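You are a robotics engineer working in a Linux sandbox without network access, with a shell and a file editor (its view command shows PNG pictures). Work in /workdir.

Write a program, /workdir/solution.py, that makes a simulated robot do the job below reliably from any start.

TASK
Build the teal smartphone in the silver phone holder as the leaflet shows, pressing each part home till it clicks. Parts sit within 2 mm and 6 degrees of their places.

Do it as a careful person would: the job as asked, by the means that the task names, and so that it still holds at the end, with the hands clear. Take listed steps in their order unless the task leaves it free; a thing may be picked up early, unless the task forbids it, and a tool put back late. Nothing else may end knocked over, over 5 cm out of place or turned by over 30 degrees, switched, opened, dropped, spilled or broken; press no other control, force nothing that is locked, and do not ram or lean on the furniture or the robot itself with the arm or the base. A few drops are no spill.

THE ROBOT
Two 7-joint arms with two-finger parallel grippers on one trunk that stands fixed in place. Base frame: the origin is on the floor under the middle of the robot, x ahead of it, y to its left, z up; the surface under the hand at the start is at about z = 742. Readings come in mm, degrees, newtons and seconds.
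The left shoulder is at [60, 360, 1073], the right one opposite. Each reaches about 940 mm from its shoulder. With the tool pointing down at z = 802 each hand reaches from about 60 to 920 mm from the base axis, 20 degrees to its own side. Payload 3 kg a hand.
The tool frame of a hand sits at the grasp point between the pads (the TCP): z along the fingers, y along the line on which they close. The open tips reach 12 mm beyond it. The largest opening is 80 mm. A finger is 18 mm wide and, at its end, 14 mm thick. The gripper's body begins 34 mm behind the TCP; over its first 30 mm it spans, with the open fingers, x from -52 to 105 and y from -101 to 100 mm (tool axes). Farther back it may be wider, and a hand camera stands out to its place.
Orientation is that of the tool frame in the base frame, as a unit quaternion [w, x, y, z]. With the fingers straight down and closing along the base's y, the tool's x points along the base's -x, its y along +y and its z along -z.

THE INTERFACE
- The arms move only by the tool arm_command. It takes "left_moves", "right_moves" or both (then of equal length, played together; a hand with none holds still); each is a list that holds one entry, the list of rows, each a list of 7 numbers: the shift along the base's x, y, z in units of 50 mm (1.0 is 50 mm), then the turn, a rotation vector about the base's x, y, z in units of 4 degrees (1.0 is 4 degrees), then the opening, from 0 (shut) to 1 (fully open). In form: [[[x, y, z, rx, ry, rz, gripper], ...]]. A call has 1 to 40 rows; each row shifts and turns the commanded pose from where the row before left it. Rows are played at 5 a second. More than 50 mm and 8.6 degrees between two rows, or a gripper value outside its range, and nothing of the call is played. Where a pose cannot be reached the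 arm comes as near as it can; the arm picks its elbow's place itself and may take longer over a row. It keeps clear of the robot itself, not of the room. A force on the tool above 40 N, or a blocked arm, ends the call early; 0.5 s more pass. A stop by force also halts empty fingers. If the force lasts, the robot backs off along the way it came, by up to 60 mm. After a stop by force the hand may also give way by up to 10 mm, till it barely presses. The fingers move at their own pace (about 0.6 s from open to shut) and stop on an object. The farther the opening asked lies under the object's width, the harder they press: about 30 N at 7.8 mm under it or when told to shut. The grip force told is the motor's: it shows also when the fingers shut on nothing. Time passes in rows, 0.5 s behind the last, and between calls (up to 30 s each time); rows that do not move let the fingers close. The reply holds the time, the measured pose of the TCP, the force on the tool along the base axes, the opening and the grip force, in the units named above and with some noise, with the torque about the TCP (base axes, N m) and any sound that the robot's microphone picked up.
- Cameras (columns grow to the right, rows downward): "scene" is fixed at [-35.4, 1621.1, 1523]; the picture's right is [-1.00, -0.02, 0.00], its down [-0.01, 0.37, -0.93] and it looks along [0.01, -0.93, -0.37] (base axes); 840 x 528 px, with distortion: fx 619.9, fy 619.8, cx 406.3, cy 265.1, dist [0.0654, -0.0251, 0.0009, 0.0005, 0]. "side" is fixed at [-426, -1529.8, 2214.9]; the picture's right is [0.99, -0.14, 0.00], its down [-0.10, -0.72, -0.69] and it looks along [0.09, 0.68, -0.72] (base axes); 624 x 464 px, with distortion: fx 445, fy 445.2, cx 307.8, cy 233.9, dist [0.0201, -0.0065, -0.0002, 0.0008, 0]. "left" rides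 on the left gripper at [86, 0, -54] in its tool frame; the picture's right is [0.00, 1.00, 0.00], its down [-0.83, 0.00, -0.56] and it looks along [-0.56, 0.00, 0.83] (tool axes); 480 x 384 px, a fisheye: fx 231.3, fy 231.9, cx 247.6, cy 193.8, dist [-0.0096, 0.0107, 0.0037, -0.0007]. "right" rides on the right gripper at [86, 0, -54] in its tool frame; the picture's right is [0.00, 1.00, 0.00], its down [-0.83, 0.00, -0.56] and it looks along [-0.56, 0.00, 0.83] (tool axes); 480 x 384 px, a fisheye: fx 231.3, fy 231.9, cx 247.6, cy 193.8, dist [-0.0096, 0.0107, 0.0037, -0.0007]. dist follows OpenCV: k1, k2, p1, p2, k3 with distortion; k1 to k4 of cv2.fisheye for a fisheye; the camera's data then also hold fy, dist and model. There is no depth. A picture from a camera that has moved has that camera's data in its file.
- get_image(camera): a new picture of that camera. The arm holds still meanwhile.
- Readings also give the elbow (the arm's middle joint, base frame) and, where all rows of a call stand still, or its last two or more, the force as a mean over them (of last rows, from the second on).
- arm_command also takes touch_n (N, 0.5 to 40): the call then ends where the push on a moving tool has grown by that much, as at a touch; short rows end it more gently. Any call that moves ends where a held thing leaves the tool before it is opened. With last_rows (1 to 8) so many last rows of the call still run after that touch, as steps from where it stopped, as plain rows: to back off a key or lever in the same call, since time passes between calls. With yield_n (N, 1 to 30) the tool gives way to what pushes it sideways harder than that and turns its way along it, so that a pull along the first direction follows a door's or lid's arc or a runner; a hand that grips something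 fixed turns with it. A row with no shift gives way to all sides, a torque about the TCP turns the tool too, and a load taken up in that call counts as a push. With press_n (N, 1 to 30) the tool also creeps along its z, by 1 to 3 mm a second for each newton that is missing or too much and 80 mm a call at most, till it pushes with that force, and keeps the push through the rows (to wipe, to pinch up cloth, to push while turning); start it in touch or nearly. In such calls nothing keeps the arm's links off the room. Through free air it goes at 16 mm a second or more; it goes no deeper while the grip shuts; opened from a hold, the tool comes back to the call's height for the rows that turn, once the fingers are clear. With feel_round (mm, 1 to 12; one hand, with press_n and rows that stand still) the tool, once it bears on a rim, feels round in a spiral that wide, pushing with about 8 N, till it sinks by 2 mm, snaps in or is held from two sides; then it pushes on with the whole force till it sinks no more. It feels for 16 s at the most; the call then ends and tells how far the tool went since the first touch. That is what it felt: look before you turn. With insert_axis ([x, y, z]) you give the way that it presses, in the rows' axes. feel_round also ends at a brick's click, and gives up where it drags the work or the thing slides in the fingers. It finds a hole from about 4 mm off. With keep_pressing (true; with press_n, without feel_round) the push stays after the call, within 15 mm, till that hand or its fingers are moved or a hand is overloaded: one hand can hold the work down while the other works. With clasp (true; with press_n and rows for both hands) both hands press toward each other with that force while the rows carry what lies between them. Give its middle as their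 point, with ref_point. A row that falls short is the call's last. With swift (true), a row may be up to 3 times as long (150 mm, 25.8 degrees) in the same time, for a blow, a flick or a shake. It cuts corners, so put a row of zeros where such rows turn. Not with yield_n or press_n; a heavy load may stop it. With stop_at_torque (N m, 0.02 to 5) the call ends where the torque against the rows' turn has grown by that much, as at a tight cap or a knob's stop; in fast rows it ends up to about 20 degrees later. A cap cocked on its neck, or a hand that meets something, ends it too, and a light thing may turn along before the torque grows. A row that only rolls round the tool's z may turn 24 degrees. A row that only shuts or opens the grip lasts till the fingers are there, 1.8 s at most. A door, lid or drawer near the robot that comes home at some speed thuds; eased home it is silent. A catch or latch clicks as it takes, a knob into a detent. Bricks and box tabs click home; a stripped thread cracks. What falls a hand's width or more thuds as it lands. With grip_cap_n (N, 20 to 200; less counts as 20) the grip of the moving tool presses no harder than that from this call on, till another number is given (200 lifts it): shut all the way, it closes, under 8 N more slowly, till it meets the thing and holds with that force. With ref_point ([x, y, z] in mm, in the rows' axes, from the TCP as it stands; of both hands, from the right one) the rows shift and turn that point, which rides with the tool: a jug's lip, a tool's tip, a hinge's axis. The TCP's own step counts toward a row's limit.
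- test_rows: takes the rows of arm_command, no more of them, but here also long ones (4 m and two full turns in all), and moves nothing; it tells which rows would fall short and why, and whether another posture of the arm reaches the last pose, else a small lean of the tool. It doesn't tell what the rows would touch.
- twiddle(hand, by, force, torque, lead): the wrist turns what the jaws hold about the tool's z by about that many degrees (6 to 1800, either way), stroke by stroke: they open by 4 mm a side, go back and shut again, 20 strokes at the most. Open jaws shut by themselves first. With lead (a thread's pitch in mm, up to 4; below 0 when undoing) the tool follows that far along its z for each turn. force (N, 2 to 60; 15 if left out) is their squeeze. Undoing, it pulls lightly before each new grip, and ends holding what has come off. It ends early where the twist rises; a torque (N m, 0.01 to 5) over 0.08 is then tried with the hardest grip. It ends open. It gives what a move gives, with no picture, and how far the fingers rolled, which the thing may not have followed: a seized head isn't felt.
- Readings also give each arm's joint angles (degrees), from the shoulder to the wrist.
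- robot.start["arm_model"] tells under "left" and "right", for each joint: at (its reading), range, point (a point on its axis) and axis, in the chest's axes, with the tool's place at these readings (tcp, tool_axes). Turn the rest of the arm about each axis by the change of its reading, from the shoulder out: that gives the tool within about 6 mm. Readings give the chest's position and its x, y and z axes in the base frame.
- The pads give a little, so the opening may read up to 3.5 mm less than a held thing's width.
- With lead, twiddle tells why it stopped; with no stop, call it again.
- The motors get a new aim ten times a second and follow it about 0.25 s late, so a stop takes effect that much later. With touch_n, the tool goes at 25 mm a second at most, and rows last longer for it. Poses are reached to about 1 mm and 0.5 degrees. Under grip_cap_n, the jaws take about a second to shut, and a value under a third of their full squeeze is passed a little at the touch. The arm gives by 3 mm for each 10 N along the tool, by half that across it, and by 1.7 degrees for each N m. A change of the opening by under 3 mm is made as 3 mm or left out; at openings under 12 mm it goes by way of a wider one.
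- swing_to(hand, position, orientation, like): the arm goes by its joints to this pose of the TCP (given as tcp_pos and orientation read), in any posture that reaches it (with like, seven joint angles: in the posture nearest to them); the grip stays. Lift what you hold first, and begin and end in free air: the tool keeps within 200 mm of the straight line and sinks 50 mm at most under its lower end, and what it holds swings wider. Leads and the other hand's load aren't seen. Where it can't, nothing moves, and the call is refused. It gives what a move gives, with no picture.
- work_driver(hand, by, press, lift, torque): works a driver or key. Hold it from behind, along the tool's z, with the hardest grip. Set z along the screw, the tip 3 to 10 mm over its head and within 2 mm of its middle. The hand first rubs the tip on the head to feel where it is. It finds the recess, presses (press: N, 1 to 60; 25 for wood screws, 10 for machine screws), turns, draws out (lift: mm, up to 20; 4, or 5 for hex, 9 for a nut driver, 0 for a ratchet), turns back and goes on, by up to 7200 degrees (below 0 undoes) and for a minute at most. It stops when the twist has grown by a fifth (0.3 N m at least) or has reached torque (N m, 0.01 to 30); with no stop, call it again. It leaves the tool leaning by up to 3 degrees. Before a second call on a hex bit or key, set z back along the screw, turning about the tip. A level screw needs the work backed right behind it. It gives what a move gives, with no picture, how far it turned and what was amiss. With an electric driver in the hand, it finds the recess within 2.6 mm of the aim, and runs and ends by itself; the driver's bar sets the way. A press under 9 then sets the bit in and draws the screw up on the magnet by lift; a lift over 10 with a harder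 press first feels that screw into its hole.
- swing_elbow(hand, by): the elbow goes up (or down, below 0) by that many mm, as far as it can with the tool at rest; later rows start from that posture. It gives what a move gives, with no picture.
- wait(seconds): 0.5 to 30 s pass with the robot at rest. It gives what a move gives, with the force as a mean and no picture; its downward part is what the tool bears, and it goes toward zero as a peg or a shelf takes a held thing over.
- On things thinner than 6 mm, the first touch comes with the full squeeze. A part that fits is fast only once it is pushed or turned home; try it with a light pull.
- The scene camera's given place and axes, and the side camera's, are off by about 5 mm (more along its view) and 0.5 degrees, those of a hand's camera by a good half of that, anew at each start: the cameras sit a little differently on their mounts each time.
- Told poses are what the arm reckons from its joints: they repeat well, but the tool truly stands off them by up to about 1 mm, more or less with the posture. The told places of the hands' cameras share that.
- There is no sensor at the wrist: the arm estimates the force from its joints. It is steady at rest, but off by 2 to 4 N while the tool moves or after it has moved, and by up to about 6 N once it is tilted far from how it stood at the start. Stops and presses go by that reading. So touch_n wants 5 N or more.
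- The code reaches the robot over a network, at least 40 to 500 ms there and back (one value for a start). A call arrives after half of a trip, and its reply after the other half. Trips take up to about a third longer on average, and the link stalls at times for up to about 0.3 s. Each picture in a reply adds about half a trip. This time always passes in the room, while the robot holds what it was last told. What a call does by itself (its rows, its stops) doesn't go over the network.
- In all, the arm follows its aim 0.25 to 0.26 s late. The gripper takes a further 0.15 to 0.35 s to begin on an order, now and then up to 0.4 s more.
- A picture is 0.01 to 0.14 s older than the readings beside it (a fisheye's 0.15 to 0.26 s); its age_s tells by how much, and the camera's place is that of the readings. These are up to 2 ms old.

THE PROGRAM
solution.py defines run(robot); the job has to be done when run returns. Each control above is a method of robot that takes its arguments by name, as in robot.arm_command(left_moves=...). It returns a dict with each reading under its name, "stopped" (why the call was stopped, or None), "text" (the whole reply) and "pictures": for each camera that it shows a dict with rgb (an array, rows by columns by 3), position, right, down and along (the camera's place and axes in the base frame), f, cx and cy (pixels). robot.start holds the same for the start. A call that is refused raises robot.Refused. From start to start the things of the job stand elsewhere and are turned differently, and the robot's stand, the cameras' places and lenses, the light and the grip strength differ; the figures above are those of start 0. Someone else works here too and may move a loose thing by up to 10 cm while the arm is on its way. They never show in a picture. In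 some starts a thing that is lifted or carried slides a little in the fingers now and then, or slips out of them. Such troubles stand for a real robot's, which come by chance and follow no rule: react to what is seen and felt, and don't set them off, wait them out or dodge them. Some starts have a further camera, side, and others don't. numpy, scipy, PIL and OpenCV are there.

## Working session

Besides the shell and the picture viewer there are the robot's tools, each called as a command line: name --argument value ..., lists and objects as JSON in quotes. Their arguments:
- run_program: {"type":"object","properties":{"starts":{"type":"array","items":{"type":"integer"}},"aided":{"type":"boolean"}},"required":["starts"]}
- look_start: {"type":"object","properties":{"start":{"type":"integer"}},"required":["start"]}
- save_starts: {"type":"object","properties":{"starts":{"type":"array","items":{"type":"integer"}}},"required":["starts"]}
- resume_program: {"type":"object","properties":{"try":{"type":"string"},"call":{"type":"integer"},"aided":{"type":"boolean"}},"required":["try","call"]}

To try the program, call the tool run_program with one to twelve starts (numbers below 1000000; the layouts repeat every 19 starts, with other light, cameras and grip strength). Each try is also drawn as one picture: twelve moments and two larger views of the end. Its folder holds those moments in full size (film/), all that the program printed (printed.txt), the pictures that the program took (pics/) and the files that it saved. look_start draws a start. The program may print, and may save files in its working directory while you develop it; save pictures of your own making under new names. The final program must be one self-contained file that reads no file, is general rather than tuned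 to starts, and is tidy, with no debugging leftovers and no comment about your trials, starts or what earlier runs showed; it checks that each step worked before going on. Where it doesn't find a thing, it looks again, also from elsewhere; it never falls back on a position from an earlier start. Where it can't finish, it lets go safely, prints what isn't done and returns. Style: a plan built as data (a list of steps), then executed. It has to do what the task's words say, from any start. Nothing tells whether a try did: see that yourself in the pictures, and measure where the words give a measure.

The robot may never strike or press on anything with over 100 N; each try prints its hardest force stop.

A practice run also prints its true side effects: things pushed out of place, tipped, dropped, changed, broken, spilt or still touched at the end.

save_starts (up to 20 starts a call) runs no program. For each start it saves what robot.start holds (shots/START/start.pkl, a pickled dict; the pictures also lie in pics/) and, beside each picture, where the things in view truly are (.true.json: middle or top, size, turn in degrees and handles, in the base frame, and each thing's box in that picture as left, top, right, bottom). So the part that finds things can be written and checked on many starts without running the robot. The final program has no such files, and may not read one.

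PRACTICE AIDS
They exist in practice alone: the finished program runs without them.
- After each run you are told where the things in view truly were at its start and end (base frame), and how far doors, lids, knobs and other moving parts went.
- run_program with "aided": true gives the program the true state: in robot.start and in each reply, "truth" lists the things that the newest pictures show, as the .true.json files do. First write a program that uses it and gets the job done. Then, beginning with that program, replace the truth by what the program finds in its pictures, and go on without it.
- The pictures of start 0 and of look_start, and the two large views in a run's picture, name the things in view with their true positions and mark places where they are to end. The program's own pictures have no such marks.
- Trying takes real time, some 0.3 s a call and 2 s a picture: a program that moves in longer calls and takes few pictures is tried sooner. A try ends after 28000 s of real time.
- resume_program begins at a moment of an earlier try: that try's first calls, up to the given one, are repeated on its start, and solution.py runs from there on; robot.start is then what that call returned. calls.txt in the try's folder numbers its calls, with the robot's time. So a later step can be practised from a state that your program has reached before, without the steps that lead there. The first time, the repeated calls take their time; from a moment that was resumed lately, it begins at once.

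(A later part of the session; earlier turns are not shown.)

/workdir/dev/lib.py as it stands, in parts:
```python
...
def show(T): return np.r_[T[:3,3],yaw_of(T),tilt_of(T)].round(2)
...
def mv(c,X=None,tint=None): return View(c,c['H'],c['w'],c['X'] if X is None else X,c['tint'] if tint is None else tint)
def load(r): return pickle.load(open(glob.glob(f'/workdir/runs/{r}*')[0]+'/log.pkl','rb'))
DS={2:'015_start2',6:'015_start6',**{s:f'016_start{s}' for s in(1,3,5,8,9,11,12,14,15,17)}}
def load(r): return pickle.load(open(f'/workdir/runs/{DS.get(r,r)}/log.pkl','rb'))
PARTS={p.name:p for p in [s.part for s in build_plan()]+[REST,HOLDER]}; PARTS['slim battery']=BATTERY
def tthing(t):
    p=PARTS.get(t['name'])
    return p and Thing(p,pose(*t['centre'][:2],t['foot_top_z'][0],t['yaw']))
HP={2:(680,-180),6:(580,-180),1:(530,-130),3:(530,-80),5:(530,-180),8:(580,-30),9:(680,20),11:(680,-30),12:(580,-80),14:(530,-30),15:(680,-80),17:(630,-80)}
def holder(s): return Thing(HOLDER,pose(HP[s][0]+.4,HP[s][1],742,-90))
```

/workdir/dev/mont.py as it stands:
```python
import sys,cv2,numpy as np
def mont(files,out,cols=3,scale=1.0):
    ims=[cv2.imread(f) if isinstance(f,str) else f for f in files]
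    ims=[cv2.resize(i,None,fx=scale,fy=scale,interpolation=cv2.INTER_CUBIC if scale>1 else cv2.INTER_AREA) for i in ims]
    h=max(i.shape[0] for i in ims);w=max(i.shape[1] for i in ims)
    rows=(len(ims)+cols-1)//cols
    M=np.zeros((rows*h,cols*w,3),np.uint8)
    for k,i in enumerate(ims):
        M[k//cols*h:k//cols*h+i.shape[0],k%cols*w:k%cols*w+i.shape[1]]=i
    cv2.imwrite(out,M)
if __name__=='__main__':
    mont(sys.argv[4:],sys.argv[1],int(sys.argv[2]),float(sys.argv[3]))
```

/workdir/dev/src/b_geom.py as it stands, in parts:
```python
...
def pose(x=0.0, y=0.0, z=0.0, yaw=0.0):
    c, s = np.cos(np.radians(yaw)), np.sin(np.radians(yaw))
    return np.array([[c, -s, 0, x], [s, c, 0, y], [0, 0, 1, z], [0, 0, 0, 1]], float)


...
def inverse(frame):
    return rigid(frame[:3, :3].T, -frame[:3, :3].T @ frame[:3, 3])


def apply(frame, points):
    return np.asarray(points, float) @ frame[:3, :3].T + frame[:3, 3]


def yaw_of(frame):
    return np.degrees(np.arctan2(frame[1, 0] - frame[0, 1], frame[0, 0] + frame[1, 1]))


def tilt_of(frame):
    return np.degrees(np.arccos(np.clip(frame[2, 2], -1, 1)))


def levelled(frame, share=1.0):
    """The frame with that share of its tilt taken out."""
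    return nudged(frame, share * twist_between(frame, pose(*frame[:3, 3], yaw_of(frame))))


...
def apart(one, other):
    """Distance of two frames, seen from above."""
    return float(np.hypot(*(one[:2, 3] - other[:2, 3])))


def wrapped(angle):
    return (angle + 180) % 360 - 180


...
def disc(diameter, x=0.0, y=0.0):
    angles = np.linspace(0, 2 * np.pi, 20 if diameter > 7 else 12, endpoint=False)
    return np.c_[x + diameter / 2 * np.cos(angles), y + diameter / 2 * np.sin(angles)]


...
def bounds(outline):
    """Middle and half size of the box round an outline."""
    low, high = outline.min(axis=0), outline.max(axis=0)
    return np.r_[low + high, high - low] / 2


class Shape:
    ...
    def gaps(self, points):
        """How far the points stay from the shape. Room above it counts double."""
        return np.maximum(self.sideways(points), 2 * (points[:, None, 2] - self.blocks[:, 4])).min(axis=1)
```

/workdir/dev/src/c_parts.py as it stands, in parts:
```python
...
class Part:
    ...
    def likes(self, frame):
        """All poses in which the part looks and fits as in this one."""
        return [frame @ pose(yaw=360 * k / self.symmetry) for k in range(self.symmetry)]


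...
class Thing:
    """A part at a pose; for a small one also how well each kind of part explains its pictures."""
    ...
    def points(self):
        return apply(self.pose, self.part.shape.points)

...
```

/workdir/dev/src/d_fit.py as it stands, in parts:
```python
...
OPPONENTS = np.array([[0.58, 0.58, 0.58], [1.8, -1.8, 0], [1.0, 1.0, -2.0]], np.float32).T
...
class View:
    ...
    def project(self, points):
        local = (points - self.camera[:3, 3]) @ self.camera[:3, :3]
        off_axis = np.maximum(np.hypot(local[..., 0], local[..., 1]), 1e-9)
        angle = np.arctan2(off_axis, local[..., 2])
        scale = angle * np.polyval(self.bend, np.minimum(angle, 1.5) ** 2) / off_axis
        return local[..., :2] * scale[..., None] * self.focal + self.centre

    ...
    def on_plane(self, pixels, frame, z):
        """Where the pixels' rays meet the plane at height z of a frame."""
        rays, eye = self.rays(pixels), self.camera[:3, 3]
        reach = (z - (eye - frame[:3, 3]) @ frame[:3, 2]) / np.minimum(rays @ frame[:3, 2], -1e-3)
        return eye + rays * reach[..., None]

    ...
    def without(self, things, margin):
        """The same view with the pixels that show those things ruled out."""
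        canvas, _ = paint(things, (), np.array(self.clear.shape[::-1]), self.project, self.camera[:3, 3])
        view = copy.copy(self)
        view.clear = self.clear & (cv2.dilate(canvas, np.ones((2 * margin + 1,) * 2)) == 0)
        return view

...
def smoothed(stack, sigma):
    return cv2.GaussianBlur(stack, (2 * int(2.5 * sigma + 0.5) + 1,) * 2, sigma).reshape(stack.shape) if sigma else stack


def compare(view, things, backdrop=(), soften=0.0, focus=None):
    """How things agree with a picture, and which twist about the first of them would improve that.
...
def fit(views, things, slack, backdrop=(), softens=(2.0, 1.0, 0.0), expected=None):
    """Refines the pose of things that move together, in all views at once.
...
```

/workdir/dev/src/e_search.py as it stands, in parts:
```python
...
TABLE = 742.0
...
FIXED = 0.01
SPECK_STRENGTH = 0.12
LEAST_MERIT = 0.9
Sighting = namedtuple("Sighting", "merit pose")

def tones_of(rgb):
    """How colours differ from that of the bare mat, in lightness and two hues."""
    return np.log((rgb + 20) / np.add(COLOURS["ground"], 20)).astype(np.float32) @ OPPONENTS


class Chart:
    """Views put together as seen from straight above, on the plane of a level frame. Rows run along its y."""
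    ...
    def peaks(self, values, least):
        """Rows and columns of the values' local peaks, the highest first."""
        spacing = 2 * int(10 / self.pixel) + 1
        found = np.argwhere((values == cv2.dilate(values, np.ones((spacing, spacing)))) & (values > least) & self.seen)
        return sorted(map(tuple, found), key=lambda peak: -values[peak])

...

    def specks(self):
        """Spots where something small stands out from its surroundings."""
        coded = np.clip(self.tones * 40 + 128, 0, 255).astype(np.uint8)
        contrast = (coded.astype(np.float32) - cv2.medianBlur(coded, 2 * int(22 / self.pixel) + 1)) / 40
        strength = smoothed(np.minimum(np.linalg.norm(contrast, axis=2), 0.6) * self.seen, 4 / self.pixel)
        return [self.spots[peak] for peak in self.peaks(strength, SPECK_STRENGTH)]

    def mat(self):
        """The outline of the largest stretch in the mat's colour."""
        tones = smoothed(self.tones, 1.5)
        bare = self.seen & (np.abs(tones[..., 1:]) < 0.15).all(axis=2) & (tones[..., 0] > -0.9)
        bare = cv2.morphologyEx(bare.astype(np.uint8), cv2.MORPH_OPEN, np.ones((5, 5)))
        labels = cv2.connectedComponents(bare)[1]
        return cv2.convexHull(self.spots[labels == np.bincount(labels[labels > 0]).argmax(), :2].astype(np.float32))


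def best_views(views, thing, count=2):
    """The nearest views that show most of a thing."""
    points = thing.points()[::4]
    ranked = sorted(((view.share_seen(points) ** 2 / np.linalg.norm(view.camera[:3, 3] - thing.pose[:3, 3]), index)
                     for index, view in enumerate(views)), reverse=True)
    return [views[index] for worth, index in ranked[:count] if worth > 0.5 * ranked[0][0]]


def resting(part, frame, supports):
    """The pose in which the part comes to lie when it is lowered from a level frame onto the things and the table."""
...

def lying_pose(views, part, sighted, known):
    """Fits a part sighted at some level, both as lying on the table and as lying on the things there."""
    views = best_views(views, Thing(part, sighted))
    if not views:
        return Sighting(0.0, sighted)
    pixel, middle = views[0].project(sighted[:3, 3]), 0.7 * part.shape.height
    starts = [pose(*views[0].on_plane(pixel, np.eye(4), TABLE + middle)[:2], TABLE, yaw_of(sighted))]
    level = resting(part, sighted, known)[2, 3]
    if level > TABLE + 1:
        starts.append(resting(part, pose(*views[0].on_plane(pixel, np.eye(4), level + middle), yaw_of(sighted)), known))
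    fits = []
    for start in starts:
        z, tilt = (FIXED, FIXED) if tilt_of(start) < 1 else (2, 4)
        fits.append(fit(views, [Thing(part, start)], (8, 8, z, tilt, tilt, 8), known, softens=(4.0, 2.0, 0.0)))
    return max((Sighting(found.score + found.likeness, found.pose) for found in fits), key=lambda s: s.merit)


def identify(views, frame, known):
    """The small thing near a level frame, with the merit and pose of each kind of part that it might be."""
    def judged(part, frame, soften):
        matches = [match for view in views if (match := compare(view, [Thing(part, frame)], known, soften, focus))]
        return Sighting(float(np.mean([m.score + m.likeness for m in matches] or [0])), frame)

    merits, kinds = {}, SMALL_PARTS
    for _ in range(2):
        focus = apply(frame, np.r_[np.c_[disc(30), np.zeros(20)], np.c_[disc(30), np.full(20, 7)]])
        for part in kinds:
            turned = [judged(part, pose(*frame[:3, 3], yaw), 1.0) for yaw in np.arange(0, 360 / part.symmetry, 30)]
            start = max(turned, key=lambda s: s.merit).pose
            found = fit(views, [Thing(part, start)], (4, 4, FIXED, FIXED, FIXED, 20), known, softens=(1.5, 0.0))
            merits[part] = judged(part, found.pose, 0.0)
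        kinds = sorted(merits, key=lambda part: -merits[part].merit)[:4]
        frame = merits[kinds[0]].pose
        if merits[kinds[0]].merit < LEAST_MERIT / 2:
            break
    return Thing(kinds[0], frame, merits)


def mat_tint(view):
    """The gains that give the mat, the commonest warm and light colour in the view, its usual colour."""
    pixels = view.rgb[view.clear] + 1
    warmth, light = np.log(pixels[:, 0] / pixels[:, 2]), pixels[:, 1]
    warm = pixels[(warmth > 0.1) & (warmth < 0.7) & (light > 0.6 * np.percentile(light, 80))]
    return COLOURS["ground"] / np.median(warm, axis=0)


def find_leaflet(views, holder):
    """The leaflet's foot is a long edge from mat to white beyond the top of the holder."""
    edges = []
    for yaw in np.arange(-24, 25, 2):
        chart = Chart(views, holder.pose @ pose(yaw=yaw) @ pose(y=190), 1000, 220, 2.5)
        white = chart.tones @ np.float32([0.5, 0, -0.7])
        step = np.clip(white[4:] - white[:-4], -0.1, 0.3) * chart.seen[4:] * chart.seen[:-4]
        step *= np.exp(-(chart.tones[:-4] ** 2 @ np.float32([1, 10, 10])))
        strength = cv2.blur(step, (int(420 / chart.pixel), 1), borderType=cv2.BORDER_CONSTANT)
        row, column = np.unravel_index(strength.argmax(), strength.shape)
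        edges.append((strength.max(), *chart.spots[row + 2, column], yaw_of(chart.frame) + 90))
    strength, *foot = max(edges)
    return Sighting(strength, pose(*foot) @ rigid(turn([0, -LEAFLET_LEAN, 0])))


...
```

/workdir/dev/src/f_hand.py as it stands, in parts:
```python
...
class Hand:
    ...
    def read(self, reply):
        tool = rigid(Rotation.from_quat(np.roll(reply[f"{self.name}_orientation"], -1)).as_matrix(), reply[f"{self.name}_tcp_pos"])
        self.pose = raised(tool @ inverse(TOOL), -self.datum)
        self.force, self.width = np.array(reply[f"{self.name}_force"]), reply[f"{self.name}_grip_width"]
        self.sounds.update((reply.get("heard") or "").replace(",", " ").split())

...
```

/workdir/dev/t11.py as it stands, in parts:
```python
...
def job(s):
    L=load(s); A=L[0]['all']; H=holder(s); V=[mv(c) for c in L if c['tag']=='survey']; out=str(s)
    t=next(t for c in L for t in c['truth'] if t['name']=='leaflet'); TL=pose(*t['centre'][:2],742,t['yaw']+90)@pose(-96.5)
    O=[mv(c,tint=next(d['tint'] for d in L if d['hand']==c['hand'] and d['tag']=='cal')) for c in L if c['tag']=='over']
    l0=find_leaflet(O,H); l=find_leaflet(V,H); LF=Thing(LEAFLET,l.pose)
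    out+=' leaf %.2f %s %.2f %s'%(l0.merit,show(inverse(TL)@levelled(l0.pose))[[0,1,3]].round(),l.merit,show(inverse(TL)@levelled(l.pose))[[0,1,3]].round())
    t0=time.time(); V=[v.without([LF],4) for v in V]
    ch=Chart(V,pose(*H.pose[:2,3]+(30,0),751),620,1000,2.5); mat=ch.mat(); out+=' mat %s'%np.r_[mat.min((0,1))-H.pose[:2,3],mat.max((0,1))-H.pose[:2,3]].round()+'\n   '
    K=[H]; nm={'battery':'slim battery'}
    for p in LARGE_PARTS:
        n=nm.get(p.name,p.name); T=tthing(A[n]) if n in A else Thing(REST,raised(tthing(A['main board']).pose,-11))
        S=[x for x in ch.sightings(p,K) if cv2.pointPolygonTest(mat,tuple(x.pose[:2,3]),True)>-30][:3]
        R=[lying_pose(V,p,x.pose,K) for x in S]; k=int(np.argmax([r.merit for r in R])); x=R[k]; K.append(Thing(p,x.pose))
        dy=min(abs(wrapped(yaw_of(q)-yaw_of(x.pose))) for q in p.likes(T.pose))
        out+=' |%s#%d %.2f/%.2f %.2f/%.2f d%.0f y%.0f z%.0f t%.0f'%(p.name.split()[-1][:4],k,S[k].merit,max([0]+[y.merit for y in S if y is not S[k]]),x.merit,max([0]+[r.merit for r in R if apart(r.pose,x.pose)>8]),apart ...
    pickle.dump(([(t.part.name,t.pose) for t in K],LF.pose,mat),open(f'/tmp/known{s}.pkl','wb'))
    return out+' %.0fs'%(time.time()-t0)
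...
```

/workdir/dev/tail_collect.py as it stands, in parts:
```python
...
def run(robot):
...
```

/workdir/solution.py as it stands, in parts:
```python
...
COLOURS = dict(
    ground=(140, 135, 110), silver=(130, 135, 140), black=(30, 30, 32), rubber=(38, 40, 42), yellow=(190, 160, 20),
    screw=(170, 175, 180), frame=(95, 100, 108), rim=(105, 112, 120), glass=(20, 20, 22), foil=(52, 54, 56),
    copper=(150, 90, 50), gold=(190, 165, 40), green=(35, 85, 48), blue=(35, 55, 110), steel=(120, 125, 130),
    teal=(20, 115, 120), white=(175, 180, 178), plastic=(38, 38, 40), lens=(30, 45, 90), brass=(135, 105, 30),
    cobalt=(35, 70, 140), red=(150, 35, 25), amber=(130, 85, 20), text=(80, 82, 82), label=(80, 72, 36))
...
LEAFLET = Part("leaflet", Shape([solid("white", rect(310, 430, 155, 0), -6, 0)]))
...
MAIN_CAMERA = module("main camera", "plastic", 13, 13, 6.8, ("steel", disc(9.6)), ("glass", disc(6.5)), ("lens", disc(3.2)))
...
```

View /workdir/v/a.png

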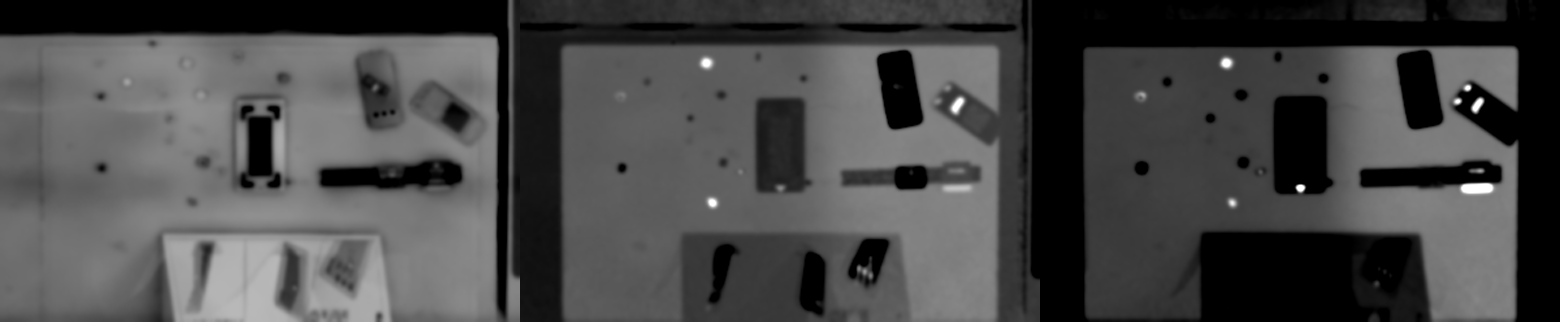

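```bash
cd /workdir/dev && python - <<'E'
s=open('src/e_search.py').read()
a=s.index('def mat_tint'); b=s.index('def find_leaflet')
s=s[:a]+'''def mat_tint(views):
    """The gains that give the mat, which covers most of the table in front of the robot, its usual colour."""
    chart = Chart(views, pose(560, -50, TABLE), 300, 600, 3)
    return np.exp(-1.2 * np.median(chart.tones[chart.seen], axis=0) @ np.linalg.inv(OPPONENTS))


'''+s[b:]
a=s.index('def lying_pose'); b=s.index('def identify')
s=s[:a]+'''def lying_pose(views, part, sighted, known):
    """Fits a part sighted at some level: on the table and on the things there, and turned either way round."""
    views = best_views(views, Thing(part, sighted))
    if not views:
        return Sighting(0.0, sighted)

    def fitted(start):
        z, tilt = (FIXED, FIXED) if tilt_of(start) < 1 else (2, 4)
        found = fit(views, [Thing(part, start)], (8, 8, z, tilt, tilt, 8), known, softens=(4.0, 2.0, 0.0))
        return Sighting(found.score + found.likeness, found.pose)

    def at_level(z):
        spot = views[0].on_plane(views[0].project(sighted[:3, 3]), np.eye(4), z + 0.7 * part.shape.height)
        return pose(*spot[:2], z, yaw_of(sighted))

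    level = resting(part, sighted, known)[2, 3]
    starts = [at_level(TABLE)] + [resting(part, at_level(level), known)] * bool(level > TABLE + 1)
    best = max(map(fitted, starts), key=merit_of)
    width, length = bounds(part.shape.points[:, :2])[2:]
    turns = [] if part.symmetry > 1 else [90, 180, 270] if 0.7 < width / length < 1.4 else [180]
    return max([best, *(fitted(best.pose @ pose(yaw=yaw)) for yaw in turns)], key=merit_of)


'''+s[b:]
s=s.replace('''def tones_of(rgb):''','''def merit_of(sighting):
    return sighting.merit


def tones_of(rgb):''').replace("key=lambda s: s.merit","key=merit_of")
s=s.replace('''    return np.exp(-1.2 * np.median(chart.tones[chart.seen], axis=0) @ np.linalg.inv(OPPONENTS))''','''    ground = np.array(COLOURS["ground"])
    return ground / ((ground + 20) * np.exp(np.median(chart.tones[chart.seen], axis=0) @ np.linalg.inv(OPPONENTS)) - 20)''')
open('src/e_search.py','w').write(s)
s=open('lib.py').read()
s=s.replace('''def load(r): return pickle.load(open(f'/workdir/runs/{DS.get(r,r)}/log.pkl','rb'))''','''def load(r):
    L=pickle.load(open(f'/workdir/runs/{DS.get(r,r)}/log.pkl','rb'))
    if r in DS:
        for h in('left','right'):
            t=mat_tint([mv(c,tint=1.) for c in L if c['hand']==h and c['tag']=='over'])
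            for c in L:
                if c['hand']==h: c['tint']=t
    return L''')
open('lib.py','w').write(s)
s=open('t11.py').read()
s=s.replace("k=int(np.argmax([r.merit for r in R]))","k=int(np.argmax([r.merit+3*x.merit for r,x in zip(R,S)]))").replace("[:3]\n","[:2]\n")
s=s.replace("out+=' leaf %.2f %s %.2f %s'%(l0.merit,show(inverse(TL)@levelled(l0.pose))[[0,1,3]].round(),l.merit,show(inverse(TL)@levelled(l.pose))[[0,1,3]].round())","")
s=s.replace("out+=' mat %s'%np.r_[mat.min((0,1))-H.pose[:2,3],mat.max((0,1))-H.pose[:2,3]].round()+'\\n   '","out+=' %d'%(cv2.contourArea(mat)/1e4)")
s=s.replace("' |%s#%d %.2f/%.2f %.2f/%.2f d%.0f y%.0f z%.0f t%.0f'%(p.name.split()[-1][:4],k,S[k].merit,max([0]+[y.merit for y in S if y is not S[k]]),x.merit,max([0]+[r.merit for r in R if apart(r.pose,x.pose)>8]),","' |#%d %.1f %.1f d%.0f y%.0f z%.0f t%.0f'%(k,S[k].merit,x.merit,")
open('t11.py','w').write(s)
E
time python t11.py
cat > t15.py <<'E'
from lib import *
from multiprocessing import Pool
def job(s):
    L=load(s); A=L[0]['all']; K,LF,mat=pickle.load(open(f'/tmp/known{s}.pkl','rb')); K=[Thing(PARTS[n],p) for n,p in K]; H=K[0]; t0=time.time()
    V=[mv(c).without([Thing(LEAFLET,LF)],4) for c in L if c['tag']=='survey']
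    ch=Chart([v.without(K,3) for v in V],pose(*H.pose[:2,3]+(30,0),745),620,1000,1.5)
    sp=[p for p in ch.specks() if cv2.pointPolygonTest(mat,tuple(p[:2]),True)>-25]
    TT=[t for t in map(tthing,A.values()) if t and t.part.small]; out=[]; hit=[]; fp=[]; ms=[]
    for p in sp:
        f=pose(*p[:2],742); W=best_views(V,Thing(MAIN_CAMERA,f))
        if not W: continue
        t=identify(W,f,K); m=sorted(t.merits.values(),key=merit_of)[::-1]
        tr=[x for x in TT if apart(x.pose,t.pose)<7]
        if not tr: fp.append('%s %.2f %s'%(t.part.name[:5],m[0].merit,(p[:2]-H.pose[:2,3]).round().astype(int)) if m[0].merit>.7 else '.')
        else:
            hit.append(tr[0]); ms.append(m[0].merit)
            if tr[0].part is not t.part or m[0].merit-m[1].merit<.03: out.append('%s>%s %.2f/%.2f'%(tr[0].part.name[:5],t.part.name[:5],t.merits[tr[0].part].merit,m[0].merit))
    return '%d n%d min%.2f'%(s,len(TT),min(ms))+' MISS '+str([(t.part.name,(t.pose[:2,3]-H.pose[:2,3]).round()) for t in TT if t not in hit])+' ERR '+' '.join(out)+' FP '+' '.join(fp)+' %.0fs'%(time.time()-t0)
with Pool(2) as p: print('\n'.join(p.map(job,DS)))
E
time python t15.py
```

```text
2 44 |#0 0.5 1.6 d1 y0 z-0 t0 |#0 0.7 1.6 d2 y0 z-0 t0 |#0 0.6 0.4 d1 y0 z0 t0 |#0 0.5 1.4 d1 y0 z11 t0 |#0 0.5 1.5 d2 y0 z11 t0 |#0 0.8 1.7 d1 y0 z0 t0 18s
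6 44 |#0 0.7 1.7 d1 y0 z-0 t0 |#0 0.8 1.6 d1 y1 z-0 t0 |#0 0.5 0.4 d0 y1 z-0 t0 |#0 0.8 1.4 d1 y1 z11 t0 |#0 0.5 1.4 d1 y1 z11 t0 |#0 0.7 1.7 d1 y0 z8 t1 17s
1 44 |#0 0.8 1.6 d1 y0 z0 t0 |#0 0.8 1.6 d1 y0 z-0 t0 |#0 0.6 0.3 d2 y0 z-0 t0 |#0 0.5 1.3 d2 y0 z11 t0 |#0 0.5 1.4 d2 y0 z11 t0 |#0 0.4 1.5 d2 y0 z-0 t0 16s
3 44 |#0 0.3 1.4 d1 y0 z0 t0 |#0 0.7 1.5 d1 y0 z-0 t0 |#0 0.5 0.4 d2 y0 z0 t0 |#0 0.5 1.4 d2 y0 z11 t0 |#0 0.5 1.5 d1 y0 z11 t0 |#0 0.7 1.6 d1 y0 z-0 t0 16s
5 44 |#0 0.8 1.5 d2 y0 z-0 t0 |#0 0.6 1.3 d1 y0 z-0 t0 |#0 0.6 0.4 d1 y1 z-0 t0 |#0 0.5 1.5 d1 y0 z11 t0 |#0 0.4 1.4 d1 y0 z11 t0 |#0 0.4 1.4 d1 y0 z3 t3 17s
8 44 |#0 0.4 1.5 d1 y0 z-0 t0 |#0 0.4 1.4 d2 y0 z-0 t0 |#0 0.5 0.5 d2 y1 z0 t0 |#0 0.6 1.3 d2 y1 z11 t0 |#0 0.6 1.4 d2 y1 z11 t0 |#0 0.7 1.6 d0 y0 z0 t0 15s
9 43 |#0 0.5 1.4 d1 y0 z0 t0 |#0 0.5 1.4 d1 y1 z0 t0 |#0 0.6 0.5 d0 y0 z-0 t0 |#0 0.5 1.5 d0 y0 z11 t0 |#0 0.5 1.6 d1 y0 z11 t0 |#0 0.7 1.6 d1 y0 z10 t0 18s
11 44 |#0 0.7 1.5 d1 y0 z0 t0 |#0 0.7 1.3 d1 y0 z0 t0 |#0 0.6 0.4 d2 y0 z0 t0 |#0 0.5 1.4 d2 y0 z11 t0 |#0 0.4 1.4 d2 y0 z11 t0 |#0 0.7 1.4 d1 y1 z-0 t0 17s
12 44 |#0 0.7 1.3 d2 y180 z-0 t0 |#0 0.5 1.1 d2 y1 z0 t0 |#0 0.6 0.5 d1 y1 z-0 t0 |#0 0.7 1.0 d1 y1 z11 t0 |#0 0.5 0.9 d2 y1 z11 t0 |#0 0.9 1.2 d1 y1 z4 t14 16s
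14 44 |#0 0.5 1.5 d0 y0 z-0 t0 |#0 0.8 1.6 d2 y0 z0 t0 |#0 0.4 0.6 d1 y0 z-0 t0 |#0 0.5 1.4 d2 y0 z11 t0 |#0 0.6 1.3 d2 y0 z11 t0 |#0 0.8 1.4 d1 y1 z5 t29 16s
15 44 |#0 0.3 1.2 d3 y180 z-0 t0 |#0 0.6 1.7 d0 y1 z0 t0 |#0 0.6 0.3 d2 y1 z0 t0 |#0 0.5 0.9 d1 y1 z11 t0 |#0 0.6 1.0 d1 y0 z11 t0 |#0 0.7 1.6 d1 y1 z-1 t0 17s
17 44 |#0 0.6 1.4 d1 y1 z-0 t0 |#0 0.8 1.5 d1 y0 z-0 t0 |#0 0.6 0.3 d1 y1 z-0 t0 |#0 0.7 1.1 d1 y1 z11 t0 |#0 0.6 1.0 d1 y1 z11 t0 |#0 0.6 1.5 d2 y0 z11 t2 18s
Still running in the background as job /tmp/bash_jobs.1000/367bec037706 (pid 3243).
real	1m58.199s
user	3m43.005s
sys	0m2.544s
```

```bash
cd /workdir/dev && kill -- -$(cat /tmp/bash_jobs.1000/367bec037706/pid); cat > t16.py <<'E'
from lib import *
ims=[]
for s in (1,5,12):
    L=load(s); A=L[0]['all']; K,LF,mat=pickle.load(open(f'/tmp/known{s}.pkl','rb')); K=[Thing(PARTS[n],p) for n,p in K]; H=K[0]; t0=time.time()
    V=[mv(c).without([Thing(LEAFLET,LF)],4) for c in L if c['tag']=='survey']
    ch=Chart([v.without(K,3) for v in V],pose(*H.pose[:2,3]+(30,0),745),620,1000,1.5)
    sp=[p for p in ch.specks() if cv2.pointPolygonTest(mat,tuple(p[:2]),True)>-25]; print(len(sp),time.time()-t0)
    im=np.clip(ch.tones[...,0]*80+150,0,255).astype(np.uint8); im=np.dstack([im]*3)
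    for p in sp: cv2.circle(im,tuple(((p-ch.spots[0,0])[:2]/1.5).astype(int).tolist()),9,(0,0,255),1)
    ims.append(im)
mont(ims,'/workdir/v/a.png',3,1.2)
import cProfile
f=pose(*sp[0][:2],742); W=best_views(V,Thing(MAIN_CAMERA,f)); cProfile.run('identify(W,f,K)','/tmp/prof')
import pstats; pstats.Stats('/tmp/prof').sort_stats('cumtime').print_stats(8)
E
timeout 200 python t16.py | grep -v '^$' | cut -c1-150
```

```text
85 1.0518243312835693
102 0.9895665645599365
75 0.8471653461456299
Thu Dec 24 08:40:34 2026    /tmp/prof
         567193 function calls in 1.488 seconds
   Ordered by: cumulative time
   List reduced from 204 to 8 due to restriction <8>
   ncalls  tottime  percall  cumtime  percall filename:lineno(function)
        1    0.000    0.000    1.489    1.489 {built-in method builtins.exec}
        1    0.000    0.000    1.489    1.489 <string>:1(<module>)
        1    0.001    0.001    1.489    1.489 /workdir/dev/src/e_search.py:128(identify)
      414    0.156    0.000    1.438    0.003 /workdir/dev/src/d_fit.py:127(compare)
       15    0.005    0.000    0.797    0.053 /workdir/dev/src/d_fit.py:197(fit)
      414    0.143    0.000    0.730    0.002 /workdir/dev/src/d_fit.py:105(coverage)
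       84    0.002    0.000    0.689    0.008 /workdir/dev/src/e_search.py:130(judged)
      414    0.053    0.000    0.542    0.001 /workdir/dev/src/d_fit.py:80(paint)
```

View /workdir/v/a.png

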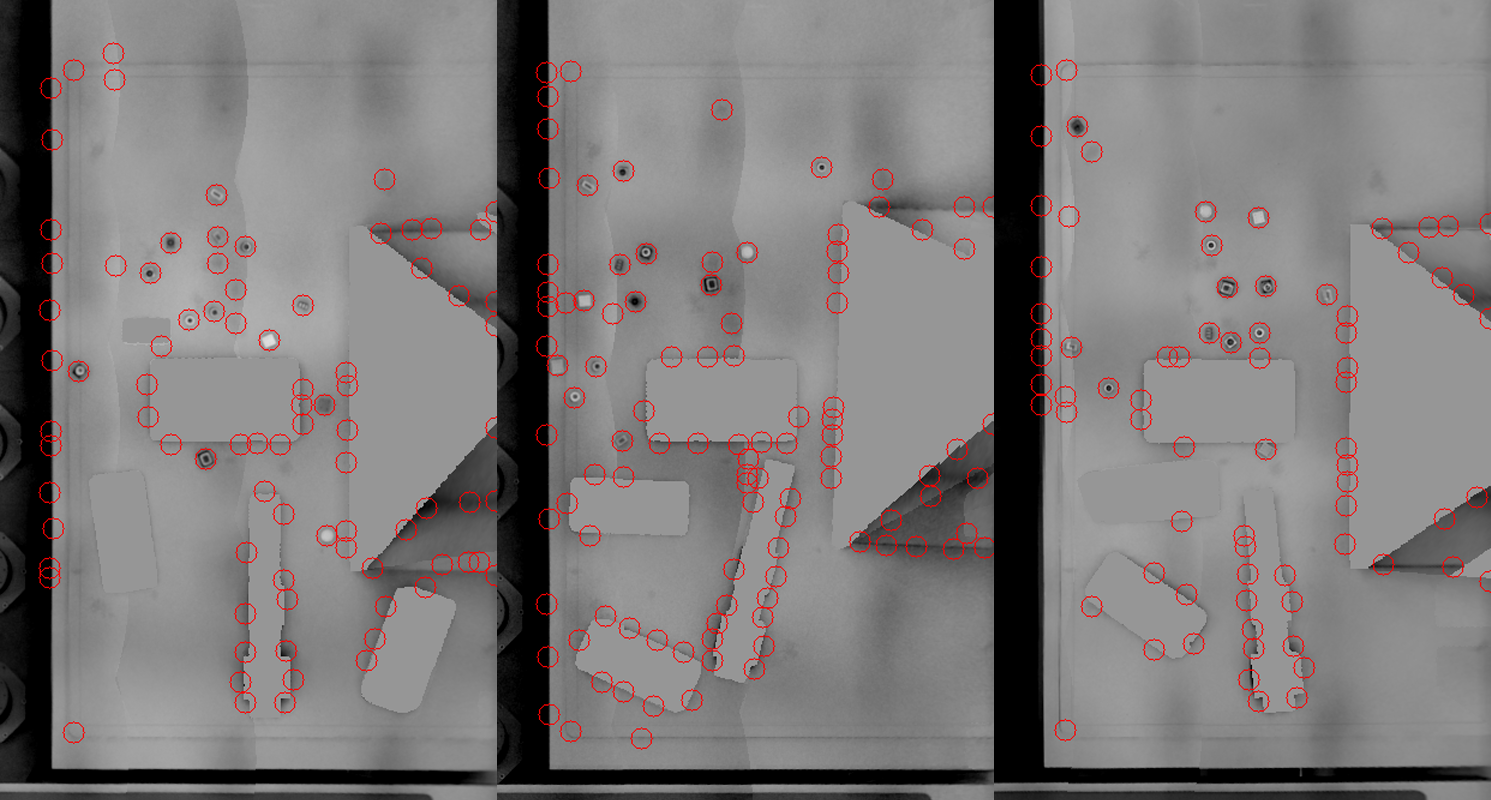

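```bash
cd /workdir/dev && python - <<'E'
s=open('src/e_search.py').read()
a=s.index('    def specks'); b=s.index('    def mat(self)')
s=s[:a]+'''    def specks(self):
        """Spots where something small stands out from all that surrounds it."""
        coded = np.clip(self.tones * (30, 90, 90) + 128, 0, 255).astype(np.uint8)
        contrast = (coded.astype(np.float32) - cv2.medianBlur(coded, 2 * int(22 / self.pixel) + 1)) / 60
        strength = smoothed(np.minimum(np.linalg.norm(contrast, axis=2), 0.5) * self.seen, 3 / self.pixel)
        radius = round(14 / self.pixel)
        ring = cv2.circle(np.zeros((2 * radius + 1,) * 2, np.uint8), (radius, radius), radius, 1)
        self.v = strength - cv2.dilate(strength, ring)
        return [self.spots[peak] for peak in self.peaks(strength - cv2.dilate(strength, ring), SPECK_STRENGTH)]

'''+s[b:]
a=s.index('def lying_pose'); b=s.index('def mat_tint')
s=s[:a]+'''def judged(views, thing, known, focus, soften=0.0):
    """The thing's pose, with how well it explains all pixels in the focus."""
    matches = [match for view in views if (match := compare(view, [thing], known, soften, focus))]
    return Sighting(float(np.mean([match.score + match.likeness for match in matches] or [0])), thing.pose)


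def lying_pose(views, part, sighted, known):
    """Fits a part sighted at some level: on the table and on the things there, and turned either way round."""
    views = best_views(views, Thing(part, sighted))
    if not views:
        return Sighting(0.0, sighted)
    focus = apply(sighted, part.shape.points * (1.15, 1.15, 0))

    def fitted(start):
        z, tilt = (FIXED, FIXED) if tilt_of(start) < 1 else (2, 4)
        found = fit(views, [Thing(part, start)], (8, 8, z, tilt, tilt, 8), known, softens=(4.0, 2.0, 0.0))
        return judged(views, Thing(part, found.pose), known, focus)

    def at_level(z):
        spot = views[0].on_plane(views[0].project(sighted[:3, 3]), np.eye(4), z + 0.7 * part.shape.height)
        return pose(*spot[:2], z, yaw_of(sighted))

    level = resting(part, sighted, known)[2, 3]
    starts = [at_level(TABLE)] + [resting(part, at_level(level), known)] * bool(level > TABLE + 1)
    best = max(map(fitted, starts), key=merit_of)
    width, length = bounds(part.shape.points[:, :2])[2:]
    turns = [] if part.symmetry > 1 else [90, 180, 270] if 0.7 < width / length < 1.4 else [180]
    return max([best, *(fitted(best.pose @ pose(yaw=yaw)) for yaw in turns)], key=merit_of)


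def identify(views, frame, known):
    """The small thing near a level frame, with the merit and pose of each kind of part that it might be."""
    known = [thing for thing in known if thing.gaps(frame[None, :3, 3]).min() < 30]
    merits, kinds = {}, SMALL_PARTS
    for _ in range(2):
        focus = apply(frame, np.r_[np.c_[disc(28), np.zeros(20)], np.c_[disc(28), np.full(20, 7)]])
        for part in kinds:
            turned = [Thing(part, pose(*frame[:3, 3], yaw)) for yaw in np.arange(0, 360 / part.symmetry, 30)]
            start = max(turned, key=lambda thing: judged(views, thing, known, focus, 1.0).merit)
            found = fit(views, [start], (4, 4, FIXED, FIXED, FIXED, 20), known, softens=(1.5, 0.0))
            merits[part] = judged(views, Thing(part, found.pose), known, focus)
        kinds = sorted(merits, key=lambda part: -merits[part].merit)[:4]
        frame = merits[kinds[0]].pose
    return Thing(kinds[0], frame, merits)


'''+s[b:]
s=s.replace("SPECK_STRENGTH = 0.12","SPECK_STRENGTH = 0.03")
open('src/e_search.py','w').write(s)
E
cat > t16.py <<'E'
from lib import *
for s in DS:
    L=load(s); A=L[0]['all']; K,LF,mat=pickle.load(open(f'/tmp/known{s}.pkl','rb')); K=[Thing(PARTS[n],p) for n,p in K]; H=K[0]; t0=time.time(); LF=Thing(LEAFLET,LF)
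    V=[mv(c).without([LF],4) for c in L if c['tag']=='survey']
    ch=Chart([v.without(K,3) for v in V],pose(*H.pose[:2,3]+(30,0),745),620,1000,1.5)
    sp=[p for p in ch.specks() if cv2.pointPolygonTest(mat,tuple(p[:2]),True)>-25 and LF.gaps(p[None])[0]>0]
    TT=[t for t in map(tthing,A.values()) if t and t.part.small]; tv=[];fv=[]
    for p in sp:
        c,r=((p-ch.spots[0,0])[:2]/1.5).round().astype(int); tr=[x for x in TT if np.hypot(*(x.pose[:2,3]-p[:2]))<7]
        (tv if tr else fv).append((round(float(ch.v[r,c]),2),tr[0].part.name[:6] if tr else (p[:2]-H.pose[:2,3]).round().astype(int).tolist()))
    print(s,len(TT),len(tv),tv[-2:],len(fv),fv[:4])
E
timeout 300 python t16.py
```

```text
2 13 13 [(0.2, 'earpie'), (0.15, 'lens c')] 21 [(0.23, [-188, -412]), (0.22, [-188, 415]), (0.1, [84, 330]), (0.08, [134, 230])]
6 13 13 [(0.25, 'finger'), (0.24, 'vibrat')] 14 [(0.23, [-190, -412]), (0.22, [-188, 415]), (0.21, [76, 384]), (0.15, [83, 319])]
1 13 13 [(0.28, 'loudsp'), (0.2, 'main c')] 18 [(0.21, [-188, 414]), (0.21, [74, 378]), (0.21, [-188, -413]), (0.18, [76, 313])]
3 13 13 [(0.28, 'proces'), (0.27, 'vibrat')] 12 [(0.26, [89, 313]), (0.21, [-188, -413]), (0.2, [-188, 412]), (0.11, [41, 314])]
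5 13 13 [(0.24, 'lens c'), (0.07, 'proces')] 18 [(0.21, [-188, 414]), (0.21, [-188, -412]), (0.14, [-10, 325]), (0.11, [40, 336])]
8 13 13 [(0.27, 'loudsp'), (0.19, 'radio ')] 19 [(0.22, [-188, -413]), (0.21, [76, 282]), (0.18, [-187, 412]), (0.14, [80, 344])]
9 13 13 [(0.3, 'loudsp'), (0.29, 'vibrat')] 10 [(0.22, [-188, -413]), (0.21, [-188, 412]), (0.05, [126, 253]), (0.05, [-88, 289])]
11 13 13 [(0.27, 'proces'), (0.26, 'vibrat')] 9 [(0.22, [-188, -414]), (0.21, [-190, 412]), (0.04, [14, -142]), (0.04, [-10, -173])]
12 13 13 [(0.23, 'zoom c'), (0.19, 'vibrat')] 17 [(0.22, [-190, -413]), (0.22, [-192, 412]), (0.19, [92, 307]), (0.12, [98, 372])]
14 13 13 [(0.29, 'loudsp'), (0.17, 'vibrat')] 17 [(0.23, [-188, 414]), (0.21, [-190, -414]), (0.2, [116, 314]), (0.12, [-106, -26])]
15 13 13 [(0.23, 'vibrat'), (0.14, 'zoom c')] 10 [(0.21, [-187, 414]), (0.2, [-188, -412]), (0.11, [42, 316]), (0.06, [35, 384])]
17 13 13 [(0.26, 'vibrat'), (0.17, 'lens c')] 20 [(0.22, [-68, 421]), (0.21, [-187, 414]), (0.2, [-188, -414]), (0.2, [84, 310])]
```

```bash
cd /workdir/dev && sed -i 's/SPECK_STRENGTH = 0.03/SPECK_STRENGTH = 0.045/; /self.v = strength/d' src/e_search.py && sed -i 's/True)>-25\]/True)>-25 and Thing(LEAFLET,LF).gaps(p[None])[0]>0]/' t15.py && timeout 250 python t11.py | sed 's/ z-\?0 t0//g; s/#0 //g' && timeout 300 python t15.py
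```

```text
2 44 |0.5 1.6 d1 y0 |0.7 1.6 d2 y0 |0.6 0.4 d1 y0 |0.5 1.4 d1 y0 z11 t0 |0.5 1.5 d2 y0 z11 t0 |0.8 1.7 d1 y0 19s
6 44 |0.7 1.6 d1 y0 |0.8 1.6 d1 y1 |0.5 0.3 d0 y1 |0.8 1.4 d1 y1 z11 t0 |0.5 1.4 d1 y1 z11 t0 |0.7 1.7 d1 y0 z8 t1 18s
1 44 |0.8 1.6 d1 y0 |0.8 1.5 d1 y0 |0.6 0.4 d2 y0 |0.5 1.3 d2 y0 z11 t0 |0.5 1.3 d2 y0 z11 t0 |0.4 1.4 d2 y0 17s
3 44 |0.3 1.3 d1 y0 |0.7 1.5 d1 y0 |0.5 0.5 d2 y0 |0.5 1.4 d2 y0 z11 t0 |0.5 1.5 d1 y0 z11 t0 |0.7 1.6 d1 y0 17s
5 44 |0.8 1.4 d2 y0 |0.6 1.1 d1 y0 |0.6 0.4 d1 y1 |0.5 1.5 d1 y0 z11 t0 |0.4 1.4 d1 y0 z11 t0 |0.4 1.4 d1 y0 z3 t3 18s
8 44 |0.4 1.5 d1 y0 |0.4 1.3 d2 y0 |0.5 0.5 d2 y1 |0.6 1.3 d2 y1 z11 t0 |0.6 1.4 d2 y1 z11 t0 |0.7 1.6 d0 y0 17s
9 43 |0.5 1.1 d1 y0 |0.5 1.3 d1 y1 |0.6 0.6 d0 y0 |0.5 1.5 d0 y0 z11 t0 |0.5 1.6 d1 y0 z11 t0 |0.7 1.6 d1 y0 z10 t0 21s
11 44 |0.7 1.4 d1 y0 |0.7 1.3 d1 y0 |0.6 0.4 d2 y0 |0.5 1.5 d2 y0 z11 t0 |0.4 1.4 d2 y0 z11 t0 |0.7 1.4 d1 y1 18s
12 44 |0.7 1.2 d1 y0 |0.5 0.9 d2 y1 |0.6 0.5 d1 y1 |0.7 1.0 d1 y1 z11 t0 |0.5 0.8 d2 y1 z11 t0 |0.9 1.2 d1 y1 z4 t14 17s
14 44 |0.5 1.5 d0 y0 |0.8 1.6 d2 y0 |0.4 0.5 d1 y0 |0.5 1.4 d2 y0 z11 t0 |0.6 1.3 d2 y0 z11 t0 |0.8 1.5 d1 y1 z5 t29 19s
15 44 |0.3 1.1 d2 y0 |0.6 1.6 d0 y1 |0.6 0.4 d2 y1 |0.5 1.0 d1 y1 z11 t0 |0.6 1.0 d1 y0 z11 t0 |0.7 1.6 d1 y1 z-1 t0 19s
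17 44 |0.6 1.0 d1 y1 |0.8 1.4 d1 y0 |0.6 0.3 d1 y1 |0.7 1.2 d1 y1 z11 t0 |0.6 1.0 d1 y1 z11 t0 |0.6 1.5 d2 y0 z11 t2 18s
2 n13 min1.00 MISS [] ERR radio>main  1.43/1.57 FP . . lens  1.55 [ 84 330] . vibra 1.57 [ 84 272] . earpi 0.76 [ 188 -191] radio 1.30 [ 28 330] 23s
6 n13 min1.25 MISS [] ERR  FP . . radio 1.41 [ 76 384] lens  1.49 [ 83 319] radio 1.16 [ 28 378] . vibra 1.39 [-67  55] radio 1.46 [-42  66] radio 1.49 [-13  52] . 30s
1 n13 min1.17 MISS [] ERR  FP . main  0.92 [ 74 378] . vibra 0.93 [ 76 313] . vibra 0.97 [ 28 314] . vibra 0.83 [ 28 378] radio 0.77 [ 74 224] . . 29s
3 n13 min1.06 MISS [] ERR  FP radio 1.38 [ 89 313] . . vibra 1.21 [ 41 314] lens  1.49 [ 88 376] . radio 0.93 [ 86 222] . 26s
5 n13 min0.62 MISS [] ERR  FP . . vibra 1.17 [-10 325] lens  1.38 [ 40 336] radio 1.05 [ 14 -56] radio 1.32 [  8 256] . lens  1.41 [ 52 271] radio 1.33 [-144  270] lens  1.02 [ 58 246] . 32s
8 n13 min1.11 MISS [] ERR  FP . radio 1.44 [ 76 282] . wide  1.31 [ 80 344] . . . radio 0.96 [-196   42] . 32s
9 n13 min0.86 MISS [] ERR  FP . . vibra 1.51 [126 253] proce 1.20 [-88 289] vibra 1.51 [-116  310] 22s
11 n13 min1.34 MISS [] ERR  FP . . 17s
12 n13 min0.75 MISS [] ERR  FP . . proce 1.16 [ 92 307] lens  1.32 [ 98 372] . . . . 29s
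14 n13 min0.88 MISS [] ERR  FP . . lens  1.46 [116 314] vibra 1.40 [-106  -26] louds 1.48 [128 378] . radio 0.90 [ 89 226] radio 1.36 [-64 -53] . . 28s
15 n13 min1.09 MISS [] ERR  FP . . vibra 0.74 [ 42 316] . 20s
17 n13 min0.65 MISS [] ERR  FP vibra 0.85 [-68 421] . . louds 1.30 [ 84 310] earpi 0.93 [208 230] . . radio 1.11 [ 83 374] . . . vibra 1.03 [ 26 336] 30s
```

```bash
cd /workdir/dev && python - <<'E'
s=open('src/e_search.py').read()
s=s.replace('''def identify(views, frame, known):''','''def identify(views, frame):''').replace('''    known = [thing for thing in known if thing.gaps(frame[None, :3, 3]).min() < 30]
''','').replace("judged(views, thing, known, focus, 1.0)","judged(views, thing, (), focus, 1.0)").replace("(4, 4, FIXED, FIXED, FIXED, 20), known, softens","(4, 4, FIXED, FIXED, FIXED, 20), softens").replace("merits[part] = judged(views, Thing(part, found.pose), known, focus)","merits[part] = judged(views, Thing(part, found.pose), (), focus)")
open('src/e_search.py','w').write(s)
s=open('t15.py').read()
s=s.replace("ch=Chart([v.without(K,3) for v in V]","V=[v.without(K,3) for v in V]; ch=Chart(V").replace("identify(W,f,K)","identify(W,f)").replace("m[0].merit>.7","m[0].merit>.5")
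open('t15.py','w').write(s)
E
cat > t17.py <<'E'
from lib import *
from multiprocessing import Pool
def job(s):
    L=load(s); K,LF,mat=pickle.load(open(f'/tmp/known{s}.pkl','rb')); K=[Thing(PARTS[n],p) for n,p in K]; out=[]
    C=[c for c in L if c['tag'] not in('over','cal','survey')]
    for a,b in zip(C[::2],C[1::2]):
        tr=[t for t in b['truth'] if a['tag'].startswith(t['name']) and np.hypot(*(t['centre'][:2]-b['H'][:2,3]))<45]
        if not tr or not tthing(tr[0]) or not tthing(tr[0]).part.small: continue
        tr=min(tr,key=lambda t:np.hypot(*(t['centre'][:2]-b['H'][:2,3]))); T=tthing(tr); V=[mv(a),mv(b)]
        t=identify([v.without(K+[Thing(LEAFLET,LF)],3) for v in V],pose(*T.pose[:2,3]+(1,-1),742)); o=max((p for p in t.merits if p is not T.part),key=lambda p:t.merits[p].merit)
        f=fit(V,[Thing(T.part,t.merits[T.part].pose)],(2,2,1,3,3,5),K,softens=(1,0))
        dy=min((wrapped(yaw_of(q)-yaw_of(f.pose)) for q in T.part.likes(T.pose)),key=abs)*(T.part.symmetry<5)
        out.append((T.part.name,s,t.merits[T.part].merit,t.merits[o].merit,o.name,*(f.pose-T.pose)[:3,3],dy,tilt_of(f.pose),tr['tilt'],f.score))
    return out
with Pool(2) as p: R=sum(p.map(job,DS),[])
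for n in sorted({r[0] for r in R}):
    Q=[r for r in R if r[0]==n]; a=np.array([[*r[2:4],*r[5:]] for r in Q]); k=np.argmin(a[:,0]-a[:,1])
    print(n,len(Q),'min %.2f worst margin %.2f %s'%(a[:,0].min(),a[k,0]-a[k,1],Q[k][4]),'xy %.1f'%np.abs(a[:,2:4]).max(),'z',a[:,4].mean().round(1),a[:,4].std().round(1),'yaw %.1f'%np.abs(a[:,5]).max(),'tilt',np.sort(a[:,6]).round()[-3:],a[:,7].max(),'score %.2f'%a[:,8].min())
E
timeout 280 python t15.py; timeout 280 python t17.py
```

```text
2 n13 min1.00 MISS [] ERR radio>main  1.43/1.57 FP . . . radio 0.52 [134 230] wide  0.58 [ 84 272] earpi 0.55 [ 160 -194] earpi 0.76 [ 188 -191] . 16s
6 n13 min1.25 MISS [] ERR  FP . . . lens  0.51 [ 83 319] . . . louds 1.12 [-42  66] . . 19s
1 n13 min1.17 MISS [] ERR  FP . . . . . earpi 0.55 [ 28 314] . . vibra 1.09 [ 74 224] . . 20s
3 n13 min1.10 MISS [] ERR  FP . . . . . . . . 18s
5 n13 min0.62 MISS [] ERR  FP . . lens  0.62 [-10 325] louds 1.20 [ 40 336] radio 0.51 [ 14 -56] . . . . vibra 0.77 [ 58 246] . 20s
8 n13 min1.11 MISS [] ERR  FP . . . . . . earpi 1.15 [ 24 307] . wide  0.75 [ 26 259] 17s
9 n13 min0.86 MISS [] ERR  FP . . vibra 1.15 [126 253] . vibra 0.95 [-116  310] 15s
11 n13 min1.34 MISS [] ERR  FP . . 14s
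12 n13 min0.75 MISS [] ERR  FP . . . . . . lens  0.92 [ 42 283] . 18s
14 n13 min0.88 MISS [] ERR  FP . . . earpi 1.28 [-106  -26] . . radio 0.90 [ 89 226] vibra 0.57 [-64 -53] main  1.10 [ 20 -54] . 20s
15 n13 min1.09 MISS [] ERR  FP . . . . 16s
17 n13 min0.65 MISS [] ERR  FP . . . lens  0.56 [ 84 310] earpi 0.93 [208 230] . wide  0.73 [ 35 307] . . . . radio 0.50 [ 26 336] 22s
earpiece 4 min 1.46 worst margin 1.11 vibration unit xy 1.7 z 0.3 0.3 yaw 0.5 tilt [1. 2. 2.] 0.0 score 0.91
fingerprint reader 2 min 1.17 worst margin 0.89 radio shield xy 1.0 z 0.1 0.5 yaw 0.0 tilt [0. 1.] 0.0 score 0.79
headphone port 5 min 1.21 worst margin 0.95 vibration unit xy 1.1 z 0.8 0.4 yaw 2.1 tilt [ 8.  8. 11.] 0.0 score 0.85
lens cap 17 min 0.88 worst margin 0.53 vibration unit xy 1.4 z 0.9 0.6 yaw 0.0 tilt [5. 5. 8.] 12.0 score 0.85
loudspeaker 4 min 1.64 worst margin 1.09 zoom camera xy 1.1 z -0.1 0.2 yaw 1.0 tilt [4. 4. 4.] 0.0 score 0.87
main camera 8 min 1.47 worst margin 1.09 lens cap xy 1.0 z 0.5 0.2 yaw 2.2 tilt [5. 5. 6.] 0.0 score 0.86
processor shield 6 min 0.68 worst margin 0.09 radio shield xy 1.1 z 0.1 0.4 yaw 80.9 tilt [ 2.  4. 22.] 0.0 score 0.63
radio shield 9 min 1.05 worst margin 0.30 processor shield xy 0.9 z 0.3 0.4 yaw 87.8 tilt [ 2.  7. 11.] 0.0 score 0.75
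vibration unit 12 min 1.43 worst margin 0.69 earpiece xy 1.6 z 0.2 0.3 yaw 2.6 tilt [2. 3. 7.] 0.0 score 0.86
wide camera 7 min 1.60 worst margin 1.36 lens cap xy 1.5 z 0.3 0.2 yaw 1.7 tilt [2. 2. 2.] 0.0 score 0.90
zoom camera 7 min 1.40 worst margin 0.93 vibration unit xy 0.9 z 0.1 0.3 yaw 2.1 tilt [5. 5. 8.] 0.0 score 0.74
```

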